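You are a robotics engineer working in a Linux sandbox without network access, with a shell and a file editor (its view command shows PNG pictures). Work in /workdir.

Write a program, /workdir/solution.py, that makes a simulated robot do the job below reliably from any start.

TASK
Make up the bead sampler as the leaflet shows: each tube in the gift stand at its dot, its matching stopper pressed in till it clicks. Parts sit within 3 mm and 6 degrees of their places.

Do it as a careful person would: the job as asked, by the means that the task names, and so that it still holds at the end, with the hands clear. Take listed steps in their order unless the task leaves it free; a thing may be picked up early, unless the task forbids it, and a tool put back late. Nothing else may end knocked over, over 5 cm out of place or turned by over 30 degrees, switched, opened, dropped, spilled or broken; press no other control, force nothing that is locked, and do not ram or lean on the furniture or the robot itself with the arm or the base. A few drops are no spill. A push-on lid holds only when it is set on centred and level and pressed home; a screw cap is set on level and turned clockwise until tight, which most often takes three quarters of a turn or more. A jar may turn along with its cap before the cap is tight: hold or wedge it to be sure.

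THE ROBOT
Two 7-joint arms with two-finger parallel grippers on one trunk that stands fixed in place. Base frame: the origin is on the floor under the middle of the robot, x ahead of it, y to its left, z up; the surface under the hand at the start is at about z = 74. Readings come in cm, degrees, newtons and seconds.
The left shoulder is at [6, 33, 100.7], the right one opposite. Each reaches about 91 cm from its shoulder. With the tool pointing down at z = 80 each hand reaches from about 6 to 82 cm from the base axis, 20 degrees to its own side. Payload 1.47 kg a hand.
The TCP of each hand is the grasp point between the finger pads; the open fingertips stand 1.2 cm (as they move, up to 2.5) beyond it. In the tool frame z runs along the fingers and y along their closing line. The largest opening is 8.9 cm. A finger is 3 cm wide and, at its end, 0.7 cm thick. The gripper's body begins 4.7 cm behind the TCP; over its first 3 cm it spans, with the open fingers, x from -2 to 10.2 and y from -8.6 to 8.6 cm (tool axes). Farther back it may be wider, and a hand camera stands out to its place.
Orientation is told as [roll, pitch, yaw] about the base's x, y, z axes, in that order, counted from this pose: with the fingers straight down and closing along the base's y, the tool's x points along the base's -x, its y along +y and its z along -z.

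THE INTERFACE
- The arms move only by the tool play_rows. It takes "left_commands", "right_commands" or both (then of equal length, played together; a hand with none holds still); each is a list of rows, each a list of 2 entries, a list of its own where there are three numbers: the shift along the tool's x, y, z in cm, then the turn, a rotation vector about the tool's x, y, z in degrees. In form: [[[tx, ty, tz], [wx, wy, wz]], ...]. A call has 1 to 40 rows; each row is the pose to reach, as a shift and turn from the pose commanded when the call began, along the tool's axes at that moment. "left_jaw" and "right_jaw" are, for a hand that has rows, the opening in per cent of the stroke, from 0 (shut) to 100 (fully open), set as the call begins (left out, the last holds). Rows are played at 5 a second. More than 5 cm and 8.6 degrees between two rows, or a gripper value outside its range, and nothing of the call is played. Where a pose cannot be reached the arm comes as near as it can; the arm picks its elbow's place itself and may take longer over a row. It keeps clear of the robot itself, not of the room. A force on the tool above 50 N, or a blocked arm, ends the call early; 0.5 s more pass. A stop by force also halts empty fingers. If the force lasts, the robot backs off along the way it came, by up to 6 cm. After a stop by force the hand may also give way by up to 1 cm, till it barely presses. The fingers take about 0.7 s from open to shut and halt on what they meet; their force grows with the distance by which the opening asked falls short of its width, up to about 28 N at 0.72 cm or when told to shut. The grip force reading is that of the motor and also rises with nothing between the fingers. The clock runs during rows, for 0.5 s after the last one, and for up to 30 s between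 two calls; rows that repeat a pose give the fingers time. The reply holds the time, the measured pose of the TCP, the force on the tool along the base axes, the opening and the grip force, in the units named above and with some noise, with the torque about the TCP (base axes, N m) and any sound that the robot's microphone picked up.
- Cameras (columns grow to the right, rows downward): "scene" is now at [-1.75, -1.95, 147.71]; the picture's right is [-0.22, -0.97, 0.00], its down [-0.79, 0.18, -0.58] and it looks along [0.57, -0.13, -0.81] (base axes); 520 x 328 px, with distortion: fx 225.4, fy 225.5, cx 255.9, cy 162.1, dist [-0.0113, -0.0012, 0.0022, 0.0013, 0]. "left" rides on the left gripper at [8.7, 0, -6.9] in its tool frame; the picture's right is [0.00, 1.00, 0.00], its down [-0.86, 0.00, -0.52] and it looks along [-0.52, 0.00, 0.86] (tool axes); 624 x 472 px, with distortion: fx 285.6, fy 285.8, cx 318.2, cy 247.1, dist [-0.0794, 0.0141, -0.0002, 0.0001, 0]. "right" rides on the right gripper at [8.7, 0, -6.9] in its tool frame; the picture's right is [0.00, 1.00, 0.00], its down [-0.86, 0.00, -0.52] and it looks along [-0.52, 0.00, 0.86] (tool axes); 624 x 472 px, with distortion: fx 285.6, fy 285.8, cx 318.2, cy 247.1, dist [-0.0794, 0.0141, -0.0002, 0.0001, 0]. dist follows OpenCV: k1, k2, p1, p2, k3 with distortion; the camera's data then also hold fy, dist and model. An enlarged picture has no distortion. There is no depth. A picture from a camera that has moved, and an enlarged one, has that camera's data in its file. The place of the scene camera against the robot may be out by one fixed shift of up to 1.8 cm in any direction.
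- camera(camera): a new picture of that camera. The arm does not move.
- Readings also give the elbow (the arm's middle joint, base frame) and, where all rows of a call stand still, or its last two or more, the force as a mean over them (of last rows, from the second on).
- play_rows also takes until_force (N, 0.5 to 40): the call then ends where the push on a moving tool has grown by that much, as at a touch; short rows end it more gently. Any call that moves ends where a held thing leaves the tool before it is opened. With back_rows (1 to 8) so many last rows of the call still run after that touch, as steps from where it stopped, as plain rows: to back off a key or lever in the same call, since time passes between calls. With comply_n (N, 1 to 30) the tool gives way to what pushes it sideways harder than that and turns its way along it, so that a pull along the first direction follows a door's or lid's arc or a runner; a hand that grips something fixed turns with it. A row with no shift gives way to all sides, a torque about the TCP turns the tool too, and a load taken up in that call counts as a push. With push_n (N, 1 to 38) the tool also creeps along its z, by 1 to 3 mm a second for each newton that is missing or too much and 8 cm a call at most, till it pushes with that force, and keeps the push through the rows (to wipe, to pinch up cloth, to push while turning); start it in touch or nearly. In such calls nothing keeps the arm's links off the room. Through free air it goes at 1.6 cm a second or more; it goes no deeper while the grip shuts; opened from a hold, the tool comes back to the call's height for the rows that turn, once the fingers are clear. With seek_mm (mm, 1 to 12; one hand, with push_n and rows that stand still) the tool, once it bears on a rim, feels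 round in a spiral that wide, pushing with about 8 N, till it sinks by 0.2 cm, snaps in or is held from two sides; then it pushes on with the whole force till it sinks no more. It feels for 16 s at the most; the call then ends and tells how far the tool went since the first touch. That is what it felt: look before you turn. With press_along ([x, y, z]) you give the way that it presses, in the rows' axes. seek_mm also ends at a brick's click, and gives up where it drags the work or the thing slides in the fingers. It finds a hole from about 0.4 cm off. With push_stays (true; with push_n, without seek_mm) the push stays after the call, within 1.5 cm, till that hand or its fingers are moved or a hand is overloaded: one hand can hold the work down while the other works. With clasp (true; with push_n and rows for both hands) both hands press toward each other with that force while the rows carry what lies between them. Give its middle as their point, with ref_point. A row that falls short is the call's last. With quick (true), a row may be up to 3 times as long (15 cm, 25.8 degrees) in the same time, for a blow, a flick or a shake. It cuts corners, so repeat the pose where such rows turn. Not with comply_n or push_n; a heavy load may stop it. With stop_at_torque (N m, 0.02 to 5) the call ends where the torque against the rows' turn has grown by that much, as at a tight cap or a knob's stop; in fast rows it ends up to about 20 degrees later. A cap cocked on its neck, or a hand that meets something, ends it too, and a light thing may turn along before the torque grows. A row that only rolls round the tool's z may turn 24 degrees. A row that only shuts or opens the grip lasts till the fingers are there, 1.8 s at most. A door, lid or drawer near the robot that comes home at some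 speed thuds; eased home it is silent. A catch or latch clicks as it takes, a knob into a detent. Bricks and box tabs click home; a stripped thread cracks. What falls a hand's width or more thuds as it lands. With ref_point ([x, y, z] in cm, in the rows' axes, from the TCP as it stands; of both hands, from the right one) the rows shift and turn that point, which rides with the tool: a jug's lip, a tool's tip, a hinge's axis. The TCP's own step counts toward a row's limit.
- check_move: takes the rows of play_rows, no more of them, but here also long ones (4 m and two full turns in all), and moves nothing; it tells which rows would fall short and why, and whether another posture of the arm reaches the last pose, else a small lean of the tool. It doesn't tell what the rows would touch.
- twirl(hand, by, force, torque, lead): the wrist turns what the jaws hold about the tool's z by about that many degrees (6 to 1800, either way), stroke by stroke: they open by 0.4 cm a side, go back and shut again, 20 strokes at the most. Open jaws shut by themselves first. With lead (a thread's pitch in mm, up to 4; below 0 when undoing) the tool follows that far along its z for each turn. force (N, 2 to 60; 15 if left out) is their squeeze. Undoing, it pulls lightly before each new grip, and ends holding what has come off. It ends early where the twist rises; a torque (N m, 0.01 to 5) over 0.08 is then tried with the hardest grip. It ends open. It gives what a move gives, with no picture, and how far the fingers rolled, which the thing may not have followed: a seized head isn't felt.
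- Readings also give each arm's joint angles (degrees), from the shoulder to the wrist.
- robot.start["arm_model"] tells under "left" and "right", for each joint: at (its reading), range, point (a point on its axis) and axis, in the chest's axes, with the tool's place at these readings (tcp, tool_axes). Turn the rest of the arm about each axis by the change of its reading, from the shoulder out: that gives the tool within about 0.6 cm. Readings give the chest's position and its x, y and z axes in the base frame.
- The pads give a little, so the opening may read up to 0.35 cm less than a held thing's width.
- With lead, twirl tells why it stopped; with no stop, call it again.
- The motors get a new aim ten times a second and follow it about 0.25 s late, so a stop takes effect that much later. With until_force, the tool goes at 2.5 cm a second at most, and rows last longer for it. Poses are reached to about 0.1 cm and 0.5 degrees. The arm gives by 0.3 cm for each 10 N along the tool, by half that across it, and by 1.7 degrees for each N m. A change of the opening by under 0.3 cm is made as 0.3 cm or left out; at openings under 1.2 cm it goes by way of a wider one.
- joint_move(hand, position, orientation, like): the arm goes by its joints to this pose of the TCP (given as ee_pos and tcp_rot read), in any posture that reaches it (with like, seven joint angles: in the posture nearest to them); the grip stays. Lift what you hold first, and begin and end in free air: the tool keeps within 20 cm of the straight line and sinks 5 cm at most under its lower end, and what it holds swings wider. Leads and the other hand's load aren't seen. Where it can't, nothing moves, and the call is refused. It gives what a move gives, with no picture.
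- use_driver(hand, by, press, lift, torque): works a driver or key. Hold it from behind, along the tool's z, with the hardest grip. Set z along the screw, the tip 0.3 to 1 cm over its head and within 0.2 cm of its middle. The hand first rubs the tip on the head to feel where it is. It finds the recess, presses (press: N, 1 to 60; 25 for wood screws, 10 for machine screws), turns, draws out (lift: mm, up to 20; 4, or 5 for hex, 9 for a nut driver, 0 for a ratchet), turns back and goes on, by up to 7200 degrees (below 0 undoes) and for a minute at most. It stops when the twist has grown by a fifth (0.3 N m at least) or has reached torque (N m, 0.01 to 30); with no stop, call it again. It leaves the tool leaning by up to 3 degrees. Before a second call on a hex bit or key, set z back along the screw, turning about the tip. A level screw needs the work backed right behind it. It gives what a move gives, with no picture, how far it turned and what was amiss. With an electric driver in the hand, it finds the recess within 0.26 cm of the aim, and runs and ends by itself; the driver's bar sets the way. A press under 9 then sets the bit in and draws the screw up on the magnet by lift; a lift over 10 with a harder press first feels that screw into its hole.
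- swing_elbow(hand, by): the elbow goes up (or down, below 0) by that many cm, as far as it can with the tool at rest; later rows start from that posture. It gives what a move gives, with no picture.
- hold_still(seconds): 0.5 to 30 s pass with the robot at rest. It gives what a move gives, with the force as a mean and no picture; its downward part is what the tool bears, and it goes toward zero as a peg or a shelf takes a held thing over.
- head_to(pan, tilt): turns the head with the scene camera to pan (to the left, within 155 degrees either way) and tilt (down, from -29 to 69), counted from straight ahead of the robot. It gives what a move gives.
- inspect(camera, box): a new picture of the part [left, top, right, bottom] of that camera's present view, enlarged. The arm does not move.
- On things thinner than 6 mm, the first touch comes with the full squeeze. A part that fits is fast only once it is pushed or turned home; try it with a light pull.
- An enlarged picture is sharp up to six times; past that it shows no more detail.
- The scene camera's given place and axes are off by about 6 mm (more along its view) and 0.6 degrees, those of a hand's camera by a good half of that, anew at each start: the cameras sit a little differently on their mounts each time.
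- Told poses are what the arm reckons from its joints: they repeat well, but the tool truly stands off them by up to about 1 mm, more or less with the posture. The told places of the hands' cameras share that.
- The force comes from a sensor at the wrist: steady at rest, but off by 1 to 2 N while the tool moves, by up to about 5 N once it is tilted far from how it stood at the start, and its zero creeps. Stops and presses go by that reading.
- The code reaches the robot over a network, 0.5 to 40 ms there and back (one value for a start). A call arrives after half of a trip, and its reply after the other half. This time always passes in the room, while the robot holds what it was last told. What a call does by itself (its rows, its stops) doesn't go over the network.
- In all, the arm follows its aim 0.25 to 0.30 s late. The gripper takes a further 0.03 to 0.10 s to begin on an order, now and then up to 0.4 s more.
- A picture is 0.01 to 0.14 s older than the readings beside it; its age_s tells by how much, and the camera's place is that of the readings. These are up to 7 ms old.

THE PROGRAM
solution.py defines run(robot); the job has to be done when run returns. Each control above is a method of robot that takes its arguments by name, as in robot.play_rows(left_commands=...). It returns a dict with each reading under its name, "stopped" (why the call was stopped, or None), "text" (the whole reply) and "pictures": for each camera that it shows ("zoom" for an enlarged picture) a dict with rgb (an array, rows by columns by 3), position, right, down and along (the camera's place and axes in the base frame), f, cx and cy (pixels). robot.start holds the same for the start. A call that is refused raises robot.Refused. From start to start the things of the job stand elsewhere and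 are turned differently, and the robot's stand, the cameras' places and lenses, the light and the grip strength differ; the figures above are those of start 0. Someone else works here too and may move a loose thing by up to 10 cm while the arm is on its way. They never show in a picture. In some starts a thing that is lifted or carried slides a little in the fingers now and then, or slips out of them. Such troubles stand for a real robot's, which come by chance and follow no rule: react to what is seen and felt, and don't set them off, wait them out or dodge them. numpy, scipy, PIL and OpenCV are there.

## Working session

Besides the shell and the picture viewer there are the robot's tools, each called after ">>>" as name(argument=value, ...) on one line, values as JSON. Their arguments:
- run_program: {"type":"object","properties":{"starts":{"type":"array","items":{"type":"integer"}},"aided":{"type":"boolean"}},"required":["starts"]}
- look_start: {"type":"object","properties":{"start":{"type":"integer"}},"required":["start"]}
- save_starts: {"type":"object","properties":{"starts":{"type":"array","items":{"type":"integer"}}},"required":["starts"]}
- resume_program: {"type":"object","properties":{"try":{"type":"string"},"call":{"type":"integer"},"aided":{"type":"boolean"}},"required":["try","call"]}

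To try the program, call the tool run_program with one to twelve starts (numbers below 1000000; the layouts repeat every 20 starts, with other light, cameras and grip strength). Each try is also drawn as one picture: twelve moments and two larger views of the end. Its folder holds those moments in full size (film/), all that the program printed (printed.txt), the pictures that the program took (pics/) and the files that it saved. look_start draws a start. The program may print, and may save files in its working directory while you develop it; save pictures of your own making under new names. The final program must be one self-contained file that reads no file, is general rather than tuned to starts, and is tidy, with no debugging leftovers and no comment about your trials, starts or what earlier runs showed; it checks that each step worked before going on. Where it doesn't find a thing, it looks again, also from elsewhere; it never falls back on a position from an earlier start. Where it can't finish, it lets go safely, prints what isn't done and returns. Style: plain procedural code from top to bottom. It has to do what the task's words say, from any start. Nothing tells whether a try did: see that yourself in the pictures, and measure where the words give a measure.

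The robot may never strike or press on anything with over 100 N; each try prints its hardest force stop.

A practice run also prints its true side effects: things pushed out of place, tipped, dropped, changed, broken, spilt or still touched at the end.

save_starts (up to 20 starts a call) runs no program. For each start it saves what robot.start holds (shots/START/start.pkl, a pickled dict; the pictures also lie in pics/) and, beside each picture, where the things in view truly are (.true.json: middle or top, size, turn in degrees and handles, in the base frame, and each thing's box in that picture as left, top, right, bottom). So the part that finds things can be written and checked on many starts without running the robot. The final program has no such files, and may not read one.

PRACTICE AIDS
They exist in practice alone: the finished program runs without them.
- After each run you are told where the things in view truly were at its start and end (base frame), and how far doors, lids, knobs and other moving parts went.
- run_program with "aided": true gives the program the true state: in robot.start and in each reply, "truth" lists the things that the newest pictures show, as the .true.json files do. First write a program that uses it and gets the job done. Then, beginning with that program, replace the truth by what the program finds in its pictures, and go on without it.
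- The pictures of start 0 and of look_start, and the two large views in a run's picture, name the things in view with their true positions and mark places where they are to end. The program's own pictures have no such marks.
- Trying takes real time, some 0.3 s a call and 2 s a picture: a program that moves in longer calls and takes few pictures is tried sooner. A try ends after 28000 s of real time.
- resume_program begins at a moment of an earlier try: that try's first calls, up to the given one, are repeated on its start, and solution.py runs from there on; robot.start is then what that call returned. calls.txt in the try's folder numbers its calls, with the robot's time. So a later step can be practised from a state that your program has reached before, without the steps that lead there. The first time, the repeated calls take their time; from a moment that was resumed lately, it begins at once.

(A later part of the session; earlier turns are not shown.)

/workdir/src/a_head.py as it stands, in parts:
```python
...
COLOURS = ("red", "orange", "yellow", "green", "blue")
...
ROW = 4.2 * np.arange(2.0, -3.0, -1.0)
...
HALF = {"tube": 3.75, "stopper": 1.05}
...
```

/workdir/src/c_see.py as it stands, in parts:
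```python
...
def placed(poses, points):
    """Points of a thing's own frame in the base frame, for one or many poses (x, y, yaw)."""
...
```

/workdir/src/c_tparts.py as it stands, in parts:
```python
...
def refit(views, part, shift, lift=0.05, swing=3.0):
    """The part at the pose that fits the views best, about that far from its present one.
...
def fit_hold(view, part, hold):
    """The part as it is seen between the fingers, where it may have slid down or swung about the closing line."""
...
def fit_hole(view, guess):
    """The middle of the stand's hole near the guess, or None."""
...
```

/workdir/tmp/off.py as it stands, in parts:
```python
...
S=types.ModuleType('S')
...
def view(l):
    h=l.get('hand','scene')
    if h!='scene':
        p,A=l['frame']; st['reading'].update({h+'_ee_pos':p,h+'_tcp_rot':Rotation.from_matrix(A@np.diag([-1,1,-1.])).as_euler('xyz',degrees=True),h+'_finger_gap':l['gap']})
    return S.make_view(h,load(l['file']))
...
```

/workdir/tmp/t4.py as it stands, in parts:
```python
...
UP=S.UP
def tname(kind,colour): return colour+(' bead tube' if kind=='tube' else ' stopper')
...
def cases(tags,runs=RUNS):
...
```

>>> run_program(starts=[100,101])

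```text
start 100: the program ran to its end; ended at 412 s after 286 calls; force stops 0; side effects: none; picture: runs/011_start100/film.png
truly, at the start (base frame, cm): red bead tube middle [53.0, 12.7, 78.9], turned 47.0 degrees; orange bead tube middle [49.6, 21.9, 78.9], turned 4.0 degrees; yellow bead tube middle [42.6, 8.9, 78.9], turned -55.0 degrees; green bead tube middle [56.5, 6.0, 79.2], turned -90.0 degrees; blue bead tube middle [58.2, 20.8, 78.9], turned -30.0 degrees; red stopper middle [42.6, -36.7, 76.2], turned -99.0 degrees; orange stopper middle [60.0, -23.1, 76.2], turned 119.0 degrees; yellow stopper middle [50.5, -32.3, 76.2], turned 127.0 degrees; green stopper middle [58.6, -37.5, 76.2], turned -156.0 degrees; blue stopper middle [44.2, -25.3, 76.2], turned -36.0 degrees; walnut gift stand middle [52.5, -12.0, 77.0], turned -90.0 degrees; cream project board middle [50.0, -12.0, 75.8], turned -90.0 degrees
truly, at the end (base frame, cm): red bead tube middle [52.7, -3.8, 79.7], turned 44.0 degrees; orange bead tube middle [52.6, -8.0, 79.7], turned 2.0 degrees; yellow bead tube middle [52.5, -12.2, 79.7], turned -57.0 degrees; green bead tube middle [52.5, -16.4, 79.7], turned -90.0 degrees; blue bead tube middle [52.4, -20.6, 79.7], turned 0.0 degrees; red stopper middle [52.7, -3.8, 83.7], turned -101.0 degrees; orange stopper middle [52.6, -8.0, 83.7], turned -169.0 degrees; yellow stopper middle [52.5, -12.2, 83.7], turned 125.0 degrees; green stopper middle [52.5, -16.4, 83.7], turned -156.0 degrees; blue stopper middle [52.4, -20.6, 83.7], turned -36.0 degrees; walnut gift stand middle [52.0, -12.1, 77.0], turned -91.0 degrees; cream project board middle [50.0, -12.0, 75.8], turned -90.0 degrees

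start 101: the program ran to its end; ended at 381 s after 271 calls; force stops 0; side effects: none; picture: runs/011_start101/film.png
truly, at the start (base frame, cm): red bead tube middle [61.5, 21.5, 79.2], turned -90.0 degrees; orange bead tube middle [47.1, 26.8, 78.9], turned 61.0 degrees; yellow bead tube middle [50.9, 13.3, 78.9], turned 42.0 degrees; green bead tube middle [61.5, 16.0, 79.2], turned -90.0 degrees; blue bead tube middle [61.5, 27.0, 79.2], turned -90.0 degrees; red stopper middle [51.0, -27.3, 76.2], turned -46.0 degrees; orange stopper middle [63.7, -20.8, 76.2], turned 59.0 degrees; yellow stopper middle [57.0, -25.0, 76.2], turned -90.0 degrees; green stopper middle [61.4, -27.3, 76.2], turned -54.0 degrees; blue stopper middle [43.1, -15.4, 76.2], turned 112.0 degrees; cream project board middle [55.0, -2.0, 75.8], turned -90.0 degrees; walnut gift stand middle [57.5, -2.0, 77.0], turned -90.0 degrees
truly, at the end (base frame, cm): red bead tube middle [57.9, 6.2, 79.7], turned -91.0 degrees; orange bead tube middle [57.8, 2.0, 79.7], turned 59.0 degrees; yellow bead tube middle [57.9, -2.2, 79.7], turned 41.0 degrees; green bead tube middle [57.9, -6.4, 79.7], turned -90.0 degrees; blue bead tube middle [57.9, -10.6, 79.7], turned -89.0 degrees; red stopper middle [57.9, 6.2, 83.7], turned -46.0 degrees; orange stopper middle [57.8, 2.0, 83.7], turned 59.0 degrees; yellow stopper middle [57.9, -2.2, 83.7], turned -120.0 degrees; green stopper middle [57.9, -6.4, 83.7], turned -54.0 degrees; blue stopper middle [57.9, -10.6, 83.7], turned 115.0 degrees
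```

```bash
cd /workdir && cut -c1-190 runs/011_start100/printed.txt | head -130
```

```text
  #3 5s find_workplace (array([ 50.22, -11.41,  -0.09]), array([ 68.65, -19.83,  -0.51])) [0.1]
  #11 17s find_stand (array([ 52.83, -11.73,   0.26]), 'roygb') [0.9]
  #17 28s calibrate (array([ 0.2 , -0.24, -0.62,  0.33,  0.11,  0.12]), array([ 52.6 , -12.03,   0.57])) [0.4]
  #27 46s find_stand (array([ 52.48, -11.74,   0.4 ]), 'roygb') [0.9]
  #33 56s calibrate (array([-0.16,  0.14,  0.06,  0.17, -0.2 , -0.26]), array([ 52.67, -11.92,  -0.23])) [0.5]
  #33 56s search_views red stopper [ 42.7  -36.63  76.12] ax[0. 0. 1.] o0.91 t0.94 m1.19 [0.4]
  #33 56s search_views orange stopper [ 60.07 -23.01  76.41] ax[0. 0. 1.] o0.91 t0.96 m1.21 [0.4]
  #33 56s search_views yellow stopper [ 50.61 -32.26  76.16] ax[0. 0. 1.] o0.90 t0.94 m1.18 [0.4]
  #33 56s search_views green stopper [ 58.76 -37.45  76.37] ax[0. 0. 1.] o0.86 t0.88 m1.08 [0.4]
  #33 56s search_views blue stopper [ 44.35 -25.18  76.18] ax[0. 0. 1.] o0.93 t0.95 m1.22 [0.4]
  #33 56s search_views red tube [52.91 12.8  79.12] ax[0. 0. 1.] o0.79 t0.41 m1.14 [0.4]
  #33 56s search_views orange tube [49.49 21.96 79.06] ax[0. 0. 1.] o0.72 t0.29 m0.86 [0.4]
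  #33 56s search_views yellow tube [42.72  8.92 78.85] ax[0. 0. 1.] o0.83 t0.27 m1.00 [0.4]
  #33 56s search_views green tube [56.55  6.05 79.29] ax[0. 0. 1.] o0.69 t0.27 m0.77 [0.4]
  #33 56s search_views blue tube [57.99 20.72 79.56] ax[0. 0. 1.] o0.62 t0.30 m0.70 [2.6]
  #39 73s look_into blue tube [58.1  20.77 79.03] ax[0. 0. 1.] o0.75 t0.60 m1.29 [0.3]
  #40 73s plan_to_seat (left, ([58.1  20.98 82.62], 90.00, 10.00), ([ 52.93 -20.14  83.33], 120.00, 10.00)) [2.0]
  #42 78s refit pick_up blue tube [58.13 20.74 79.03] ax[0. 0. 1.] o0.87 t0.50 m1.44 [0.1]
  #44 82s lower False [ 0.06  0.04 -0.  ] F[ 0.1 -0.3 -0.2] [0.0]
  #45 82s fit_hold [-0.35  3.57  9.7 ] -> [-0.47  3.6  11.15] y0.10 o0.85 [0.2]
  #48 88s fit_hold [-0.35  3.57  9.7 ] -> [-0.43  3.68  9.85] y0.09 o0.85 [0.2]
  #48 88s see_opening [-0.08 -0.1   0.  ] [0.0]
  #51 94s lower True [-0.06 -0.01  0.44] F[-0.4 -0.1  0.1] [0.0]
  #54 97s refit seat_part blue tube [ 52.92 -20.44  79.74] ax[0. 0. 1.] o0.80 t0.56 m1.35 [0.1]
  #58 102s look_into green tube [56.46  6.05 79.23] ax[0. 0. 1.] o0.70 t0.39 m0.94 [0.8]
  #59 102s plan_to_seat (left, ([56.46  6.05 82.83], 90.00, 0.00), ([ 53.05 -16.12  83.35], 90.00, 0.00)) [1.6]
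  #61 107s refit pick_up green tube [56.4   5.98 79.23] ax[0. 0. 1.] o0.74 t0.36 m0.98 [0.1]
  #63 111s lower False [-0.   -0.05 -0.01] F[-0.2  0.  -0.3] [0.0]
  #64 111s fit_hold [-0.05  3.59  0.  ] -> [-0.43  3.32  8.46] y0.03 o0.63 [0.2]
  #67 116s fit_hold [-0.05  3.59  0.  ] -> [-0.06  3.64  0.13] y0.09 o0.80 [0.2]
  #67 116s see_opening [-0.07 -0.12  0.  ] [0.0]
  #70 121s lower True [-0.09 -0.03  2.84] F[-0.5 -0.5 -0.7] [0.0]
  #73 123s fit_hold [-0.06  3.64  0.13] -> [-0.04  3.61  0.11] y0.11 o0.78 [0.2]
  #73 123s see_opening [-0.11 -0.11  0.  ] [0.0]
  #76 128s lower True [-0.06 -0.07  2.92] F[-0.7  0.3 -1.1] [0.0]
  #79 130s fit_hold [-0.04  3.61  0.11] -> [-0.05  3.63  0.26] y0.11 o0.80 [0.2]
  #79 130s see_opening [-0.07 -0.1   0.  ] [0.0]
  #82 135s lower True [ 0.05 -0.04  2.95] F[-0.3 -0.2 -0.9] [0.0]
  #85 138s fit_hold [-0.05  3.63  0.26] -> [-0.09  3.67  0.03] y0.10 o0.79 [0.2]
  #85 138s see_opening [ 0.05 -0.11  0.  ] [0.0]
  #88 142s lower True [-0.03 -0.04  3.17] F[-0.3 -0.3  0.6] [0.0]
  #91 144s fit_hold [-0.09  3.67  0.03] -> [-0.05  3.63  0.33] y0.09 o0.80 [0.2]
  #91 144s see_opening [ 0.03 -0.1   0.  ] [0.0]
  #94 151s lower True [ 0.07 -0.06  0.43] F[-0.2  0.2  0.3] [0.0]
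  #97 153s refit seat_part green tube [ 53.01 -16.31  79.78] ax[0. 0. 1.] o0.76 t0.45 m1.14 [0.1]
  #101 159s look_into yellow tube [42.54  8.91 78.96] ax[0. 0. 1.] o0.80 t0.69 m1.52 [0.3]
  #102 159s plan_to_seat (left, ([42.54  8.91 82.56], 90.00, 0.00), ([ 53.07 -11.92  83.35], 90.00, 0.00)) [1.1]
  #104 162s refit pick_up yellow tube [42.54  8.87 78.95] ax[0. 0. 1.] o0.81 t0.55 m1.36 [0.1]
  #106 166s lower False [-0.04  0.06  0.01] F[-0.1 -0.5 -0.4] [0.0]
  #107 166s fit_hold [ 0.08  3.61 -0.2 ] -> [0.07 3.6  0.59] y0.00 o0.87 [0.2]
  #110 171s fit_hold [ 0.08  3.61 -0.2 ] -> [0.06 3.65 0.16] y0.11 o0.83 [0.2]
  #110 171s see_opening [ 0.   -0.12  0.  ] [0.0]
  #113 175s lower True [-0.05 -0.01  2.88] F[-0.5 -0.1 -0.6] [0.0]
  #116 178s fit_hold [0.06 3.65 0.16] -> [0.06 3.63 0.11] y0.10 o0.82 [0.2]
  #116 178s see_opening [ 0.01 -0.09  0.  ] [0.0]
  #119 182s lower True [-0.01 -0.06  2.98] F[-0.4  0.1 -0.5] [0.0]
  #122 185s fit_hold [0.06 3.63 0.11] -> [0.03 3.67 0.19] y0.07 o0.83 [0.2]
  #122 185s see_opening [ 0.03 -0.1   0.  ] [0.0]
  #125 191s lower True [-0.02 -0.03  0.43] F[ 0.  -0.7  0.1] [0.0]
  #128 194s refit seat_part yellow tube [ 53.11 -11.95  79.75] ax[0. 0. 1.] o0.74 t0.44 m1.09 [0.1]
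  #132 200s look_into orange tube [49.53 21.91 78.97] ax[0. 0. 1.] o0.75 t0.67 m1.36 [0.3]
  #133 200s plan_to_seat (left, ([49.53 21.91 82.57], 90.00, 0.00), ([53.09 -7.72 83.35], 90.00, 0.00)) [0.9]
  #135 203s refit pick_up orange tube [49.55 21.84 78.97] ax[0. 0. 1.] o0.78 t0.58 m1.35 [0.1]
  #137 207s lower False [0.   0.04 0.05] F[ 0.1 -0.3 -0.4] [0.0]
  #138 207s fit_hold [0.02 3.65 0.3 ] -> [-0.08  3.67  1.48] y0.07 o0.84 [0.2]
  #141 212s fit_hold [0.02 3.65 0.3 ] -> [-0.05  3.72  0.74] y0.11 o0.81 [0.2]
  #141 212s see_opening [-0.03 -0.11  0.  ] [0.0]
  #144 216s lower True [-0.03  0.01  2.96] F[-0.4  0.  -0.2] [0.0]
  #147 219s fit_hold [-0.05  3.72  0.74] -> [-0.04  3.75  0.66] y0.08 o0.79 [0.2]
  #147 219s see_opening [-0.02 -0.09  0.  ] [0.0]
  #150 225s lower True [-0.01 -0.02  0.39] F[ 0.2 -0.6 -0.3] [0.0]
  #153 228s refit seat_part orange tube [53.05 -7.87 79.71] ax[0. 0. 1.] o0.72 t0.37 m0.95 [0.1]
  #157 233s look_into red tube [52.97 12.75 78.88] ax[0. 0. 1.] o0.81 t0.42 m1.19 [0.3]
  #158 233s plan_to_seat (left, ([52.97 12.75 82.48], 90.00, 0.00), ([53.1  -3.52 83.35], 90.00, 0.00)) [1.0]
  #160 236s refit pick_up red tube [52.94 12.68 78.89] ax[0. 0. 1.] o0.85 t0.33 m1.13 [0.1]
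  #162 240s lower False [ 0.09 -0.02  0.03] F[-0.1 -0.5  0.1] [0.0]
  #163 240s fit_hold [-0.01  3.63 -0.1 ] -> [0.03 3.59 0.28] y0.12 o0.89 [0.2]
  #166 245s fit_hold [-0.01  3.63 -0.1 ] -> [-0.04  3.64  0.29] y0.13 o0.80 [0.1]
  #166 245s see_opening [-0.09 -0.1   0.  ] [0.0]
  #169 251s lower True [-0.01  0.06  0.41] F[-0.1 -0.3 -0.2] [0.0]
  #172 254s refit seat_part red tube [52.98 -3.66 79.72] ax[0. 0. 1.] o0.69 t0.54 m1.08 [0.1]
  #179 265s look_into red stopper [ 42.68 -36.58  76.35] ax[0. 0. 1.] o0.79 t0.97 m1.00 [0.3]
  #180 265s plan_to_seat (right, ([ 42.68 -36.58  78.6 ], -90.00, 0.00), ([53.1  -3.52 85.9 ], -90.00, 0.00)) [0.6]
  #182 268s refit pick_up red stopper [ 42.71 -36.59  76.35] ax[0. 0. 1.] o0.81 t0.97 m1.04 [0.1]
  #184 272s lower False [ 0.06 -0.02 -0.03] F[ 0.1 -0.1  0.6] [0.0]
  #185 272s fit_hold [0.01 2.22 0.1 ] -> [-0.01  2.29  0.18] y-0.10 o0.85 [0.2]
  #188 278s fit_hold [0.01 2.22 0.1 ] -> [-0.06  2.32  0.82] y0.03 o0.78 [0.2]
  #188 278s refit see_opening red tube [53.14 -3.6  79.75] ax[0. 0. 1.] o0.77 t0.51 m1.23 [0.1]
  #188 278s see_opening [ 0.03 -0.08  0.  ] [0.1]
  #191 282s lower True [-0.01  0.01  0.59] F[0.2 0.  1.2] [0.0]
      #192 heard: snap
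  #193 285s press True [52.86 -3.62 85.94] F[2.1 1.9 2.4] [0.0]
  #196 288s refit seat_part red stopper [52.93 -3.61 83.67] ax[0. 0. 1.] o0.82 t0.92 m1.03 [0.1]
  #200 293s look_into orange stopper [ 60.08 -22.98  76.33] ax[0. 0. 1.] o0.82 t0.98 m1.05 [0.3]
  #201 293s plan_to_seat (right, ([ 60.08 -22.98  78.58], -165.00, 0.00), ([53.09 -7.72 85.9 ], -90.00, 0.00)) [1.8]
  #203 299s refit pick_up orange stopper [ 60.15 -23.01  76.33] ax[0. 0. 1.] o0.82 t0.98 m1.06 [0.1]
  #205 303s lower False [ 0.03  0.04 -0.08] F[ 0.3 -0.1  0.3] [0.0]
  #206 303s fit_hold [-0.04  2.17 -0.  ] -> [-0.06  2.18  0.15] y0.00 o0.86 [0.2]
  #209 309s fit_hold [-0.04  2.17 -0.  ] -> [-0.12  2.2   0.2 ] y0.02 o0.77 [0.2]
  #209 309s refit see_opening orange tube [53.09 -7.81 79.75] ax[0. 0. 1.] o0.74 t0.37 m1.00 [0.1]
  #209 309s see_opening [ 0.   -0.09  0.  ] [0.1]
  #212 313s lower True [0.05 0.05 0.61] F[-0.2  0.   1.2] [0.0]
      #213 heard: snap
  #214 316s press True [52.88 -7.68 85.86] F[2.2 1.4 2.5] [0.0]
  #217 319s refit seat_part orange stopper [52.99 -7.82 83.65] ax[0. 0. 1.] o0.84 t0.85 m1.02 [0.1]
  #221 324s look_into yellow stopper [ 50.61 -32.21  76.28] ax[0. 0. 1.] o0.85 t0.97 m1.11 [0.3]
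  #222 324s plan_to_seat (right, ([ 50.61 -32.21  78.53], -90.00, 0.00), ([ 53.07 -11.92  85.9 ], -90.00, 0.00)) [0.7]
  #224 327s refit pick_up yellow stopper [ 50.58 -32.21  76.29] ax[0. 0. 1.] o0.84 t0.98 m1.09 [0.1]
  #226 331s lower False [-0.03  0.01  0.  ] F[-0.1  0.   0.5] [0.0]
  #227 331s fit_hold [-0.01  2.25  0.  ] -> [0.   2.22 0.21] y0.01 o0.85 [0.2]
  #230 336s fit_hold [-0.01  2.25  0.  ] -> [-0.01  2.22  0.33] y0.05 o0.81 [0.2]
  #230 336s refit see_opening yellow tube [ 53.13 -11.94  79.75] ax[0. 0. 1.] o0.73 t0.40 m1.03 [0.1]
  #230 336s see_opening [ 0.06 -0.02  0.  ] [0.1]
  #233 341s lower True [ 0.05 -0.02  0.59] F[ 0.  -0.2  0.8] [0.0]
      #234 heard: snap
  #235 344s press True [ 52.82 -12.03  85.88] F[3.  0.3 2. ] [0.0]
  #238 346s refit seat_part yellow stopper [ 52.92 -12.03  83.66] ax[0. 0. 1.] o0.84 t0.93 m1.07 [0.1]
  #242 351s look_into green stopper [ 58.71 -37.37  76.32] ax[0. 0. 1.] o0.68 t0.95 m0.81 [0.9]
  #243 351s plan_to_seat (right, ([ 58.71 -37.37  78.57], -90.00, 0.00), ([ 53.05 -16.12  85.9 ], -90.00, 0.00)) [0.6]
  #245 356s refit pick_up green stopper [ 58.67 -37.4   76.33] ax[0. 0. 1.] o0.82 t0.94 m1.04 [0.1]
  #247 360s lower False [ 0.06 -0.04  0.  ] F[ 0.3 -0.1  0.5] [0.0]
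  #248 360s fit_hold [0.04 2.25 0.1 ] -> [0.07 2.27 0.18] y-0.10 o0.84 [0.2]
  #251 365s fit_hold [0.04 2.25 0.1 ] -> [0.03 2.24 1.44] y0.03 o0.82 [0.2]
  #251 365s refit see_opening green tube [ 52.99 -16.3   79.75] ax[0. 0. 1.] o0.73 t0.41 m1.03 [0.1]
  #251 365s see_opening [-0.06 -0.18  0.  ] [0.1]
  #254 369s lower True [-0.03  0.03  0.67] F[ 0.  -0.2  0.8] [0.0]
      #255 heard: snap
  #256 372s press True [ 52.75 -16.41  85.94] F[2.8 0.6 1.4] [0.0]
  #259 375s refit seat_part green stopper [ 52.74 -16.29  83.68] ax[0. 0. 1.] o0.81 t0.97 m1.04 [0.1]
  #263 379s look_into blue stopper [ 44.28 -25.19  76.35] ax[ 0.   -0.01  1.  ] o0.74 t0.98 m0.93 [1.1]
```

```bash
cd /workdir/tmp && grep -h "down" ../runs/010_start{3,34,18}/printed.txt | cut -c1-60 | awk 'NR%2' | head -16; grep -c seek ../runs/010_*/printed.txt; grep -B1 -h "lower True" ../runs/011_start101/printed.txt | grep -v "^--" | cut -c1-90 | head -24; cat > t9.py <<'E'
from t4 import *
E={}
for r,k,c,ls in cases(['held'],RUNS):
    for l in ls:
        if l['gap']<1.5: continue
        v=view(l); t=l['known'][tname(k,c)]; T=np.array(t['centre'])+(0,0,0.04); p,A=v['tool']; q=A.T@(T-p); u=A.T@UP; h0=np.array([q[0],q[2],np.degrees(np.arctan2(u[0],-u[2]))])
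        if t['tilt']>1: continue
        P=S.fit_hold(v,dict(kind=k,colour=c),h0)
        ef=A.T@(P['centre']-S.HALF[k]*P['axis']-(T-S.HALF[k]*UP))
        sd=l['known']['walnut gift stand']; 
        if k=='tube':
            H=S.placed((*sd['centre'][:2],sd['yaw']+90),(0.4,S.ROW[S.COLOURS.index(c)],78.8)); f=S.fit_hole(v,H)
        else:
            H=np.array(l['known'][tname('tube',c)]['centre']); H[2]=79.75; f=S.refit([v],dict(kind='tube',colour=c,centre=H,axis=UP),0.25,0.01)['centre']
        if f is None: print('no hole',r,c); continue
        eh=A.T@(f-H)
        E.setdefault(k,{}).setdefault(r,[]).append(np.r_[ef[:2],eh[:2],(ef-eh)[:2],q[:2]])
for k in E:
    for r in E[k]: print(k,r[-8:],np.mean(E[k][r],0),np.std(E[k][r],0)[4:6])
    a=np.vstack(list(E[k].values())); print(a.mean(0),a.std(0))
E
python3 t9.py
```

```text
    down [ 0.   -0.05  0.  ] [-0.3 -0.4  0.6]
    down [0.05 0.06 0.07] [ 0.5 -1.   0.6]
    down [ 0.04  0.   -0.04] [ 0.1 -0.9  0.2]
    down [ 0.   -0.03  0.12] [0.  0.2 0.4]
    down [-0.01 -0.05  0.1 ] [0.  0.3 0.3]
    down [ 0.02 -0.02 -0.01] [ 0.3 -0.5  0.4]
    down [0.01 0.01 0.06] [ 0.3 -0.1  0.2]
    down [0.02 0.04 0.01] [ 0.7 -0.8 -0.2]
    down [0.02 0.02 0.12] [-0.1 -0.3  1.2]
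    down [0.09 0.02 0.15] [ 0.  -0.3  0.8]
    down [ 0.08 -0.03 -0.02] [ 0.3 -0.1  0.2]
    down [-0.02 -0.11  0.01] [ 0.3 -0.2  0.4]
    down [ 0.03 -0.05  0.01] [ 0.1 -0.4  0.3]
    down [ 0.03 -0.01  0.2 ] [0.2 0.4 0.3]
    down [ 0.04 -0.02  0.23] [-0.3  0.2  0.2]
../runs/010_start0/printed.txt:0
../runs/010_start10/printed.txt:1
../runs/010_start18/printed.txt:0
../runs/010_start22/printed.txt:0
../runs/010_start25/printed.txt:0
../runs/010_start3/printed.txt:0
../runs/010_start34/printed.txt:0
../runs/010_start8/printed.txt:0
  #48 82s see_opening [-0.09  0.09  0.  ] [0.0]
  #51 89s lower True [-0.01  0.03  0.47] F[-0.1  0.1  0.1] [0.0]
  #67 109s see_opening [-0.06  0.05  0.  ] [0.0]
  #70 113s lower True [-0.03 -0.01  2.96] F[-0.6  0.3 -0.2] [0.0]
  #73 116s see_opening [-0.03  0.07  0.  ] [0.0]
  #76 122s lower True [-0.    0.    0.48] F[-0.3 -0.2  0.3] [0.0]
  #92 142s see_opening [-0.02  0.06  0.  ] [0.0]
  #95 148s lower True [ 0.04 -0.01  0.49] F[-0.1  0.3  0.1] [0.0]
  #111 168s see_opening [-0.06  0.02  0.  ] [0.0]
  #114 172s lower True [-0.06  0.04  2.89] F[-0.6  0.4 -0.7] [0.0]
  #117 175s see_opening [-0.05  0.05  0.  ] [0.0]
  #120 181s lower True [ 0.02 -0.    0.41] F[-0.7  0.2  0. ] [0.0]
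  #136 201s see_opening [-0.01  0.04  0.  ] [0.0]
  #139 205s lower True [-0.02  0.06  2.88] F[-0.4  0.2 -0.5] [0.0]
  #142 208s see_opening [0.   0.04 0.  ] [0.0]
  #145 212s lower True [0.03 0.1  3.  ] F[-0.4  0.8 -0.1] [0.0]
  #148 214s see_opening [0.02 0.03 0.  ] [0.0]
  #151 221s lower True [ 0.  -0.   0.4] F[-0.6 -0.1  0.2] [0.0]
  #170 247s see_opening [ 0.14 -0.09  0.  ] [0.1]
  #173 252s lower True [ 0.   -0.03  0.48] F[0.  0.  0.8] [0.0]
  #192 276s see_opening [ 0.11 -0.11  0.  ] [0.1]
  #195 281s lower True [0.05 0.05 0.63] F[-0.1  0.2  1.1] [0.0]
  #214 304s see_opening [ 0.   -0.16  0.  ] [0.1]
  #217 309s lower True [0.02 0.02 0.54] F[-0.3 -0.1  1.2] [0.0]
no hole /workdir/runs/009_start7 blue
no hole /workdir/runs/009_start7 green
no hole /workdir/runs/009_start7 yellow
no hole /workdir/runs/009_start7 orange
no hole /workdir/runs/010_start0 yellow
no hole /workdir/runs/010_start0 orange
no hole /workdir/runs/010_start10 green
no hole /workdir/runs/010_start18 red
no hole /workdir/runs/010_start22 yellow
no hole /workdir/runs/010_start22 orange
no hole /workdir/runs/010_start25 green
no hole /workdir/runs/010_start25 yellow
no hole /workdir/runs/010_start25 orange
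no hole /workdir/runs/010_start3 green
no hole /workdir/runs/010_start3 yellow
no hole /workdir/runs/010_start3 orange
no hole /workdir/runs/010_start3 red
no hole /workdir/runs/010_start34 green
no hole /workdir/runs/010_start34 yellow
no hole /workdir/runs/010_start34 orange
no hole /workdir/runs/010_start8 yellow
no hole /workdir/runs/010_start8 orange
no hole /workdir/runs/010_start8 red
tube 9_start7 [-0.17  0.13 -0.21 -0.11  0.05  0.24 -0.37 -0.05] [0. 0.]
tube 0_start0 [-0.07  0.08 -0.07 -0.07  0.    0.15 -0.14  0.01] [0.12 0.03]
tube _start10 [-0.07  0.11 -0.12 -0.05  0.06  0.15 -0.27 -0.01] [0.1  0.04]
tube _start18 [-0.07  0.17 -0.01  0.06 -0.06  0.11  0.03 -0.05] [0.03 0.06]
tube _start22 [-0.03  0.08  0.01 -0.05 -0.04  0.13  0.03  0.02] [0.08 0.04]
tube _start25 [-0.07  0.22 -0.12  0.01  0.05  0.2  -0.02 -0.02] [0.03 0.01]
tube 0_start3 [-0.07 -0.   -0.14 -0.15  0.07  0.14 -0.02  0.05] [0. 0.]
tube _start34 [-0.06  0.13 -0.02 -0.03 -0.05  0.16  0.02 -0.05] [0.03 0.09]
tube 0_start8 [-0.02  0.02 -0.07 -0.13  0.05  0.15  0.01 -0.  ] [0.05 0.04]
[-0.06  0.11 -0.06 -0.04  0.    0.15 -0.07 -0.01] [0.04 0.06 0.09 0.07 0.09 0.06 0.19 0.03]
stopper 9_start7 [ 0.1  -0.01  0.16 -0.   -0.05 -0.01  0.03  0.04] [0.05 0.06]
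stopper 0_start0 [-0.04 -0.13 -0.1  -0.04  0.06 -0.09  0.03  0.01] [0.05 0.04]
stopper _start10 [ 0.02 -0.09  0.05 -0.08 -0.03 -0.01 -0.01 -0.01] [0.02 0.04]
stopper _start18 [-0.05 -0.19 -0.09 -0.12  0.04 -0.07  0.04  0.06] [0.04 0.05]
stopper _start22 [ 0.01  0.    0.03  0.03 -0.03 -0.03  0.05 -0.01] [0.02 0.04]
stopper _start25 [ 0.04  0.08  0.03  0.13  0.01 -0.04 -0.02 -0.06] [0.02 0.03]
stopper 0_start3 [-0.1  -0.04 -0.09 -0.   -0.01 -0.03  0.05 -0.04] [0.05 0.02]
stopper _start34 [ 0.03 -0.05  0.01  0.    0.02 -0.05 -0.02 -0.  ] [0.02 0.04]
stopper 0_start8 [-0.05 -0.11 -0.12 -0.05  0.07 -0.06  0.03 -0.01] [0.06 0.04]
[-0.01 -0.06 -0.01 -0.02  0.01 -0.04  0.02 -0.  ] [0.06 0.08 0.09 0.07 0.06 0.05 0.06 0.04]
```

```bash
cd /workdir && cat build.sh && wc -l src/* && cat src/a_head.py src/b_move.py
```

```text
cd /workdir; if [ "$1" = final ]; then cat src/[a-e]_*.py > solution.py; else cat src/[a-e]_*.py src/z_dev.py $@ > solution.py; fi; python3 -c "import ast;ast.parse(open('solution.py').read())"; python3 -m pyflakes solution.py 2>/dev/null
   78 src/a_head.py
  111 src/aided.py
  159 src/b_move.py
  307 src/c_see.py
  217 src/c_tparts.py
  229 src/d_plan.py
  455 src/e_work.py
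   49 src/z_dev.py
 1605 total
"""Bead sampler: five tubes into the gift stand at their dots, then a stopper into each.

Lengths are in cm and angles in degrees. A tool pose is (position, heading, lean): the
closing line is always level, and a positive lean lifts the hand's camera. A part is a
dict with its kind, colour, centre and axis (from its foot to its top).
"""
import cv2
import numpy as np
from scipy.optimize import least_squares
from scipy.spatial.transform import Rotation

COLOURS = ("red", "orange", "yellow", "green", "blue")
SIDE = {"left": 1, "right": -1}
UP = np.array([0.0, 0.0, 1.0])

# The table, and the board with its tube holders.
TABLE_Z = 74.0
BOARD_Z = TABLE_Z + 1.2
BOARD_HALF = (15.0, 34.0)
HOLDERS = ((6.5, 18.0), (6.5, 23.5), (6.5, 29.0), (-2.0, 20.75), (-2.0, 26.25))
HOLDER_Z = BOARD_Z + 2.4

# The stand, in its own frame: x from the dots to the holes, y along the row.
STAND_Z = BOARD_Z + 3.6
HOLE_FLOOR_Z = BOARD_Z + 0.8
ROW = 4.2 * np.arange(2.0, -3.0, -1.0)
HOLE_X, HOLE_RADIUS = 0.4, 1.18
DOT_X, DOT_Z, DOT_RADIUS = -2.8, BOARD_Z + 1.42, 0.7

# The parts, along their axes from their centres.
HALF = {"tube": 3.75, "stopper": 1.05}
WIDTH = {"tube": 2.2, "stopper": 2.4}
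GRIP_AT = {"tube": 2.4, "stopper": 0.45}
MOUTH_Z = HOLE_FLOOR_Z + 2 * HALF["tube"]
SEAT_Z = {"tube": HOLE_FLOOR_Z + HALF["tube"], "stopper": MOUTH_Z + 0.15}

# Their outlines. Rims: height, radius, and the slopes of the normals of the faces that meet there.
# Walls and coloured bodies: from, to, radius.
RIMS = {"tube": ((3.75, 1.11, 0, 90), (3.75, 0.92, 90, 180), (3.46, 1.11, -90, 0), (3.46, 0.92, 180, 270),
                 (-3.65, 1.06, -90, 0)),
        "stopper": ((1.05, 1.1, 45, 90), (0.92, 1.19, 0, 45), (-0.15, 1.2, -90, 0), (-1.05, 0.77, -90, -25))}
WALLS = {"tube": ((-3.65, 3.46, 1.08),), "stopper": ((-0.15, 0.92, 1.2), (-0.85, -0.15, 0.88))}
BODIES = {"tube": ((-3.55, 2.0, 0.92),), "stopper": ((-0.15, 1.0, 1.19), (-1.03, -0.15, 0.84))}

LEAFLET_HALF, LEAFLET_HEIGHT, LEAFLET_SLOPE = 21.0, 26.5, 0.36
WORK_HALF_WIDTH = 56.0

# Per colour: its range of hues, and its least saturation and brightness. The dots are as the stoppers.
HUES = {"tube": {"red": (-14, 8, 0.18, 0.15), "orange": (11, 29, 0.28, 0.42), "yellow": (43, 70, 0.24, 0.4),
                 "green": (105, 165, 0.1, 0.1), "blue": (205, 250, 0.12, 0.1)},
        "stopper": {"red": (-14, 9, 0.42, 0.1), "orange": (17, 39, 0.44, 0.25), "yellow": (45, 80, 0.42, 0.25),
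                    "green": (105, 165, 0.36, 0.07), "blue": (205, 250, 0.42, 0.07)}}
EDGE_SEEN = 0.1
CLEAR_SIGHTING = {"tube": 0.33, "stopper": 0.58}

STROKE = 8.9
STILL = [[[0, 0, 0], [0, 0, 0]]]
CLEAR_Z = MOUTH_Z + 3.5
PARK = {"left": (30.0, 42.0, 104.0), "right": (28.0, -35.0, 104.0)}

LEANS = np.arange(-35.0, 66.0, 5.0)
TOPPLING = 108.0
# Where on the pads a part may be held (the tool's x and z), and what speaks against it.
PAD_SPOTS = {"tube": ((0, 1.2, 0), (0, 1.6, 0.4), (0, 2.0, 0.8), (0.5, 1.6, 1.0), (-0.5, 1.6, 1.0), (0.6, 2.0, 1.5),
                      (-0.6, 2.0, 1.5)),
             "stopper": ((0, 1.8, 0), (0, 2.0, 0.2), (0, 2.2, 0.5), (0.35, 2.2, 0.9), (-0.35, 2.2, 0.9),
                         (0.7, 2.2, 1.5), (-0.7, 2.2, 1.5), (0.7, 1.8, 1.5), (-0.7, 1.8, 1.5))}
# Looks over a hand's half of the board: ahead of its middle, to the hand's side, heading.
SURVEY = ((-6, 6, 20), (-8, 24, 25), (-2, 20, 80), (-4, 32, 130))
WIDER_SURVEY = ((-2, 42, 70), (-18, 36, 30), (-20, 12, 20), (6, 10, 100))
# Shifts of the aim, where a part lands on the rim of its opening.
NUDGES = ((0, 0), (0, 0), (0.15, 0), (-0.15, 0), (0, 0.15), (0, -0.15), (0.3, 0), (-0.3, 0))

state = {}


class Trouble(Exception):
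    """A step did not work out; the caller looks again and retries."""


# ---------------------------------------------------------------- moving

def turn(axis, degrees):
    return Rotation.from_euler(axis, degrees, degrees=True).as_matrix()


def unit(vector):
    return vector / np.linalg.norm(vector)


def tool_axes(heading, lean):
    return turn("z", heading) @ np.diag([-1.0, 1.0, -1.0]) @ turn("y", lean)


def call(name, **arguments):
    """Runs one control and keeps its readings."""
    try:
        reply = getattr(state["robot"], name)(**arguments)
    except state["robot"].Refused as refusal:
        raise Trouble(f"{name} was refused: {refusal}")
    if "left_ee_pos" in reply:
        state["reading"] = reply
    return reply


def read(hand, name):
    return np.array(state["reading"][f"{hand}_{name}"], float)


def tool_frame(hand):
    return read(hand, "ee_pos"), turn("xyz", read(hand, "tcp_rot")) @ tool_axes(0, 0)


def tool_pose(hand):
    """The measured pose, with the heading counted as the wrist is really wound."""
    position, axes = tool_frame(hand)
    heading = np.degrees(np.arctan2(-axes[0, 1], axes[1, 1]))
    wound = bearing(hand, position) + SIDE[hand] * (read(hand, "joint angles")[6] + 180)
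    heading += 360 * round((wound - heading) / 360)
    return position, heading, np.degrees(np.arctan2(axes[2, 0], -axes[2, 2]))


def shoulder(hand):
    return np.array(state["robot"].start["arm_model"][hand]["point"][0]) + state["reading"]["chest position"]


def bearing(hand, position):
    away = position - shoulder(hand)
    return np.degrees(np.arctan2(away[1], away[0]))


def raised(pose, height):
    return pose[0] + height * UP, pose[1], pose[2]


def between(start, end, step, turn_step):
    """Evenly spaced poses after start, up to end."""
    swing = np.hypot(end[1] - start[1], end[2] - start[2])
    count = int(max(np.linalg.norm(end[0] - start[0]) / step, swing / turn_step)) + 1
    return [tuple(a + (b - a) * k / count for a, b in zip(start, end)) for k in range(1, count + 1)]


def as_rows(hand, poses):
    position, axes = tool_frame(hand)
    return [[(axes.T @ (pose[0] - position)).tolist(),
             Rotation.from_matrix(axes.T @ tool_axes(*pose[1:])).as_rotvec(degrees=True).tolist()]
            for pose in poses]


def play(hand, rows, gap=None, **options):
    if gap is not None:
        options[f"{hand}_jaw"] = min(100.0, 100.0 * gap / STROKE)
    return call("play_rows", **{f"{hand}_commands": rows}, **options)


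def move(hand, *goals, gap=None, step=3.5):
    """Moves through free air by way of the goals and checks that the hand got there."""
    for way in (goals, goals[-1:]):
        poses = []
        for start, end in zip((tool_pose(hand),) + way, way):
            poses += between(start, end, step, 7.5)
        for first in range(0, len(poses), 22):
            chunk = poses[first:first + 22]
            reply = play(hand, as_rows(hand, chunk + chunk[-1:]), gap)
            if reply["stopped"]:
                raise Trouble(f"the {hand} hand stopped: {reply['stopped']}")
        position, heading, lean = tool_pose(hand)
        miss = np.linalg.norm(position - goals[-1][0])
        if miss < 0.6 and np.hypot(heading - goals[-1][1], lean - goals[-1][2]) < 3:
            return
        if miss > 3:
            break
    raise Trouble(f"the {hand} hand fell short of its pose")


def lower(hand, goal, force, step=0.25):
    """Moves gently to the goal; tells whether a touch ended the move."""
    poses = between(tool_pose(hand), goal, step, 2.0)
    for first in range(0, len(poses), 39):
        chunk = poses[first:first + 39]
        if play(hand, as_rows(hand, chunk + chunk[-1:]), until_force=force)["stopped"]:
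            return True
    return False


def set_fingers(hand, gap):
    play(hand, STILL * 4, gap)
    return float(read(hand, "finger_gap"))


def route(start, end, hang=0.0):
    """The way from one pose to another, high over all parts; hang is a load's reach below the TCP."""
    height = CLEAR_Z + max(hang, 3.0)
    ends = [raised(pose, max(0.0, height - pose[0][2])) for pose in (start, end)]
    if hang == 0 and abs(end[1] - start[1]) > 40 and max(abs(start[2]), abs(end[2])) > 32:
        middle = (ends[0][0] + ends[1][0]) / 2, (start[1] + end[1]) / 2, 0.0
        return [ends[0], middle, ends[1], end]
    return ends + [end]


def can_follow(hand, goals):
    """Asks the robot whether the arm gets through these poses from where it is."""
    poses = []
    for start, end in zip([tool_pose(hand)] + goals, goals):
        poses += between(start, end, 60.0, 50.0)
    try:
        return "would fall short" not in call("check_move", **{f"{hand}_commands": as_rows(hand, poses)})["text"]
    except Trouble:
        return False


def park(hand):
    """Takes the hand out of the way, with its elbow high and away from the wall."""
    pose = tool_pose(hand)
    if pose[0][2] < CLEAR_Z + 3:
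        move(hand, raised(pose, CLEAR_Z + 3.5 - pose[0][2]))
    position, heading = np.array(PARK[hand]), SIDE[hand] * 90.0
    if state["busy"] == hand:
        move(hand, *route(tool_pose(hand), (position, heading, 0.0)))
        state["busy"] = None
    towards = -SIDE[hand] * bearing(hand, position)
    reply = call("joint_move", hand=hand, position=position.tolist(), orientation=[0.0, 0.0, heading],
                 like=[towards, -40.0, 0.0, 145.0, 0.0, 75.0, towards - 90.0])
    if reply["stopped"]:
        raise Trouble(f"the {hand} hand stopped: {reply['stopped']}")


def take_turn(hand):
    """Only one hand is over the board at a time."""
    if state["busy"] not in (None, hand):
        park(state["busy"])
    state["busy"] = hand


def travel(hand, goal, gap=None, hang=0.0):
    take_turn(hand)
    move(hand, *route(tool_pose(hand), goal, hang), gap=gap)
```

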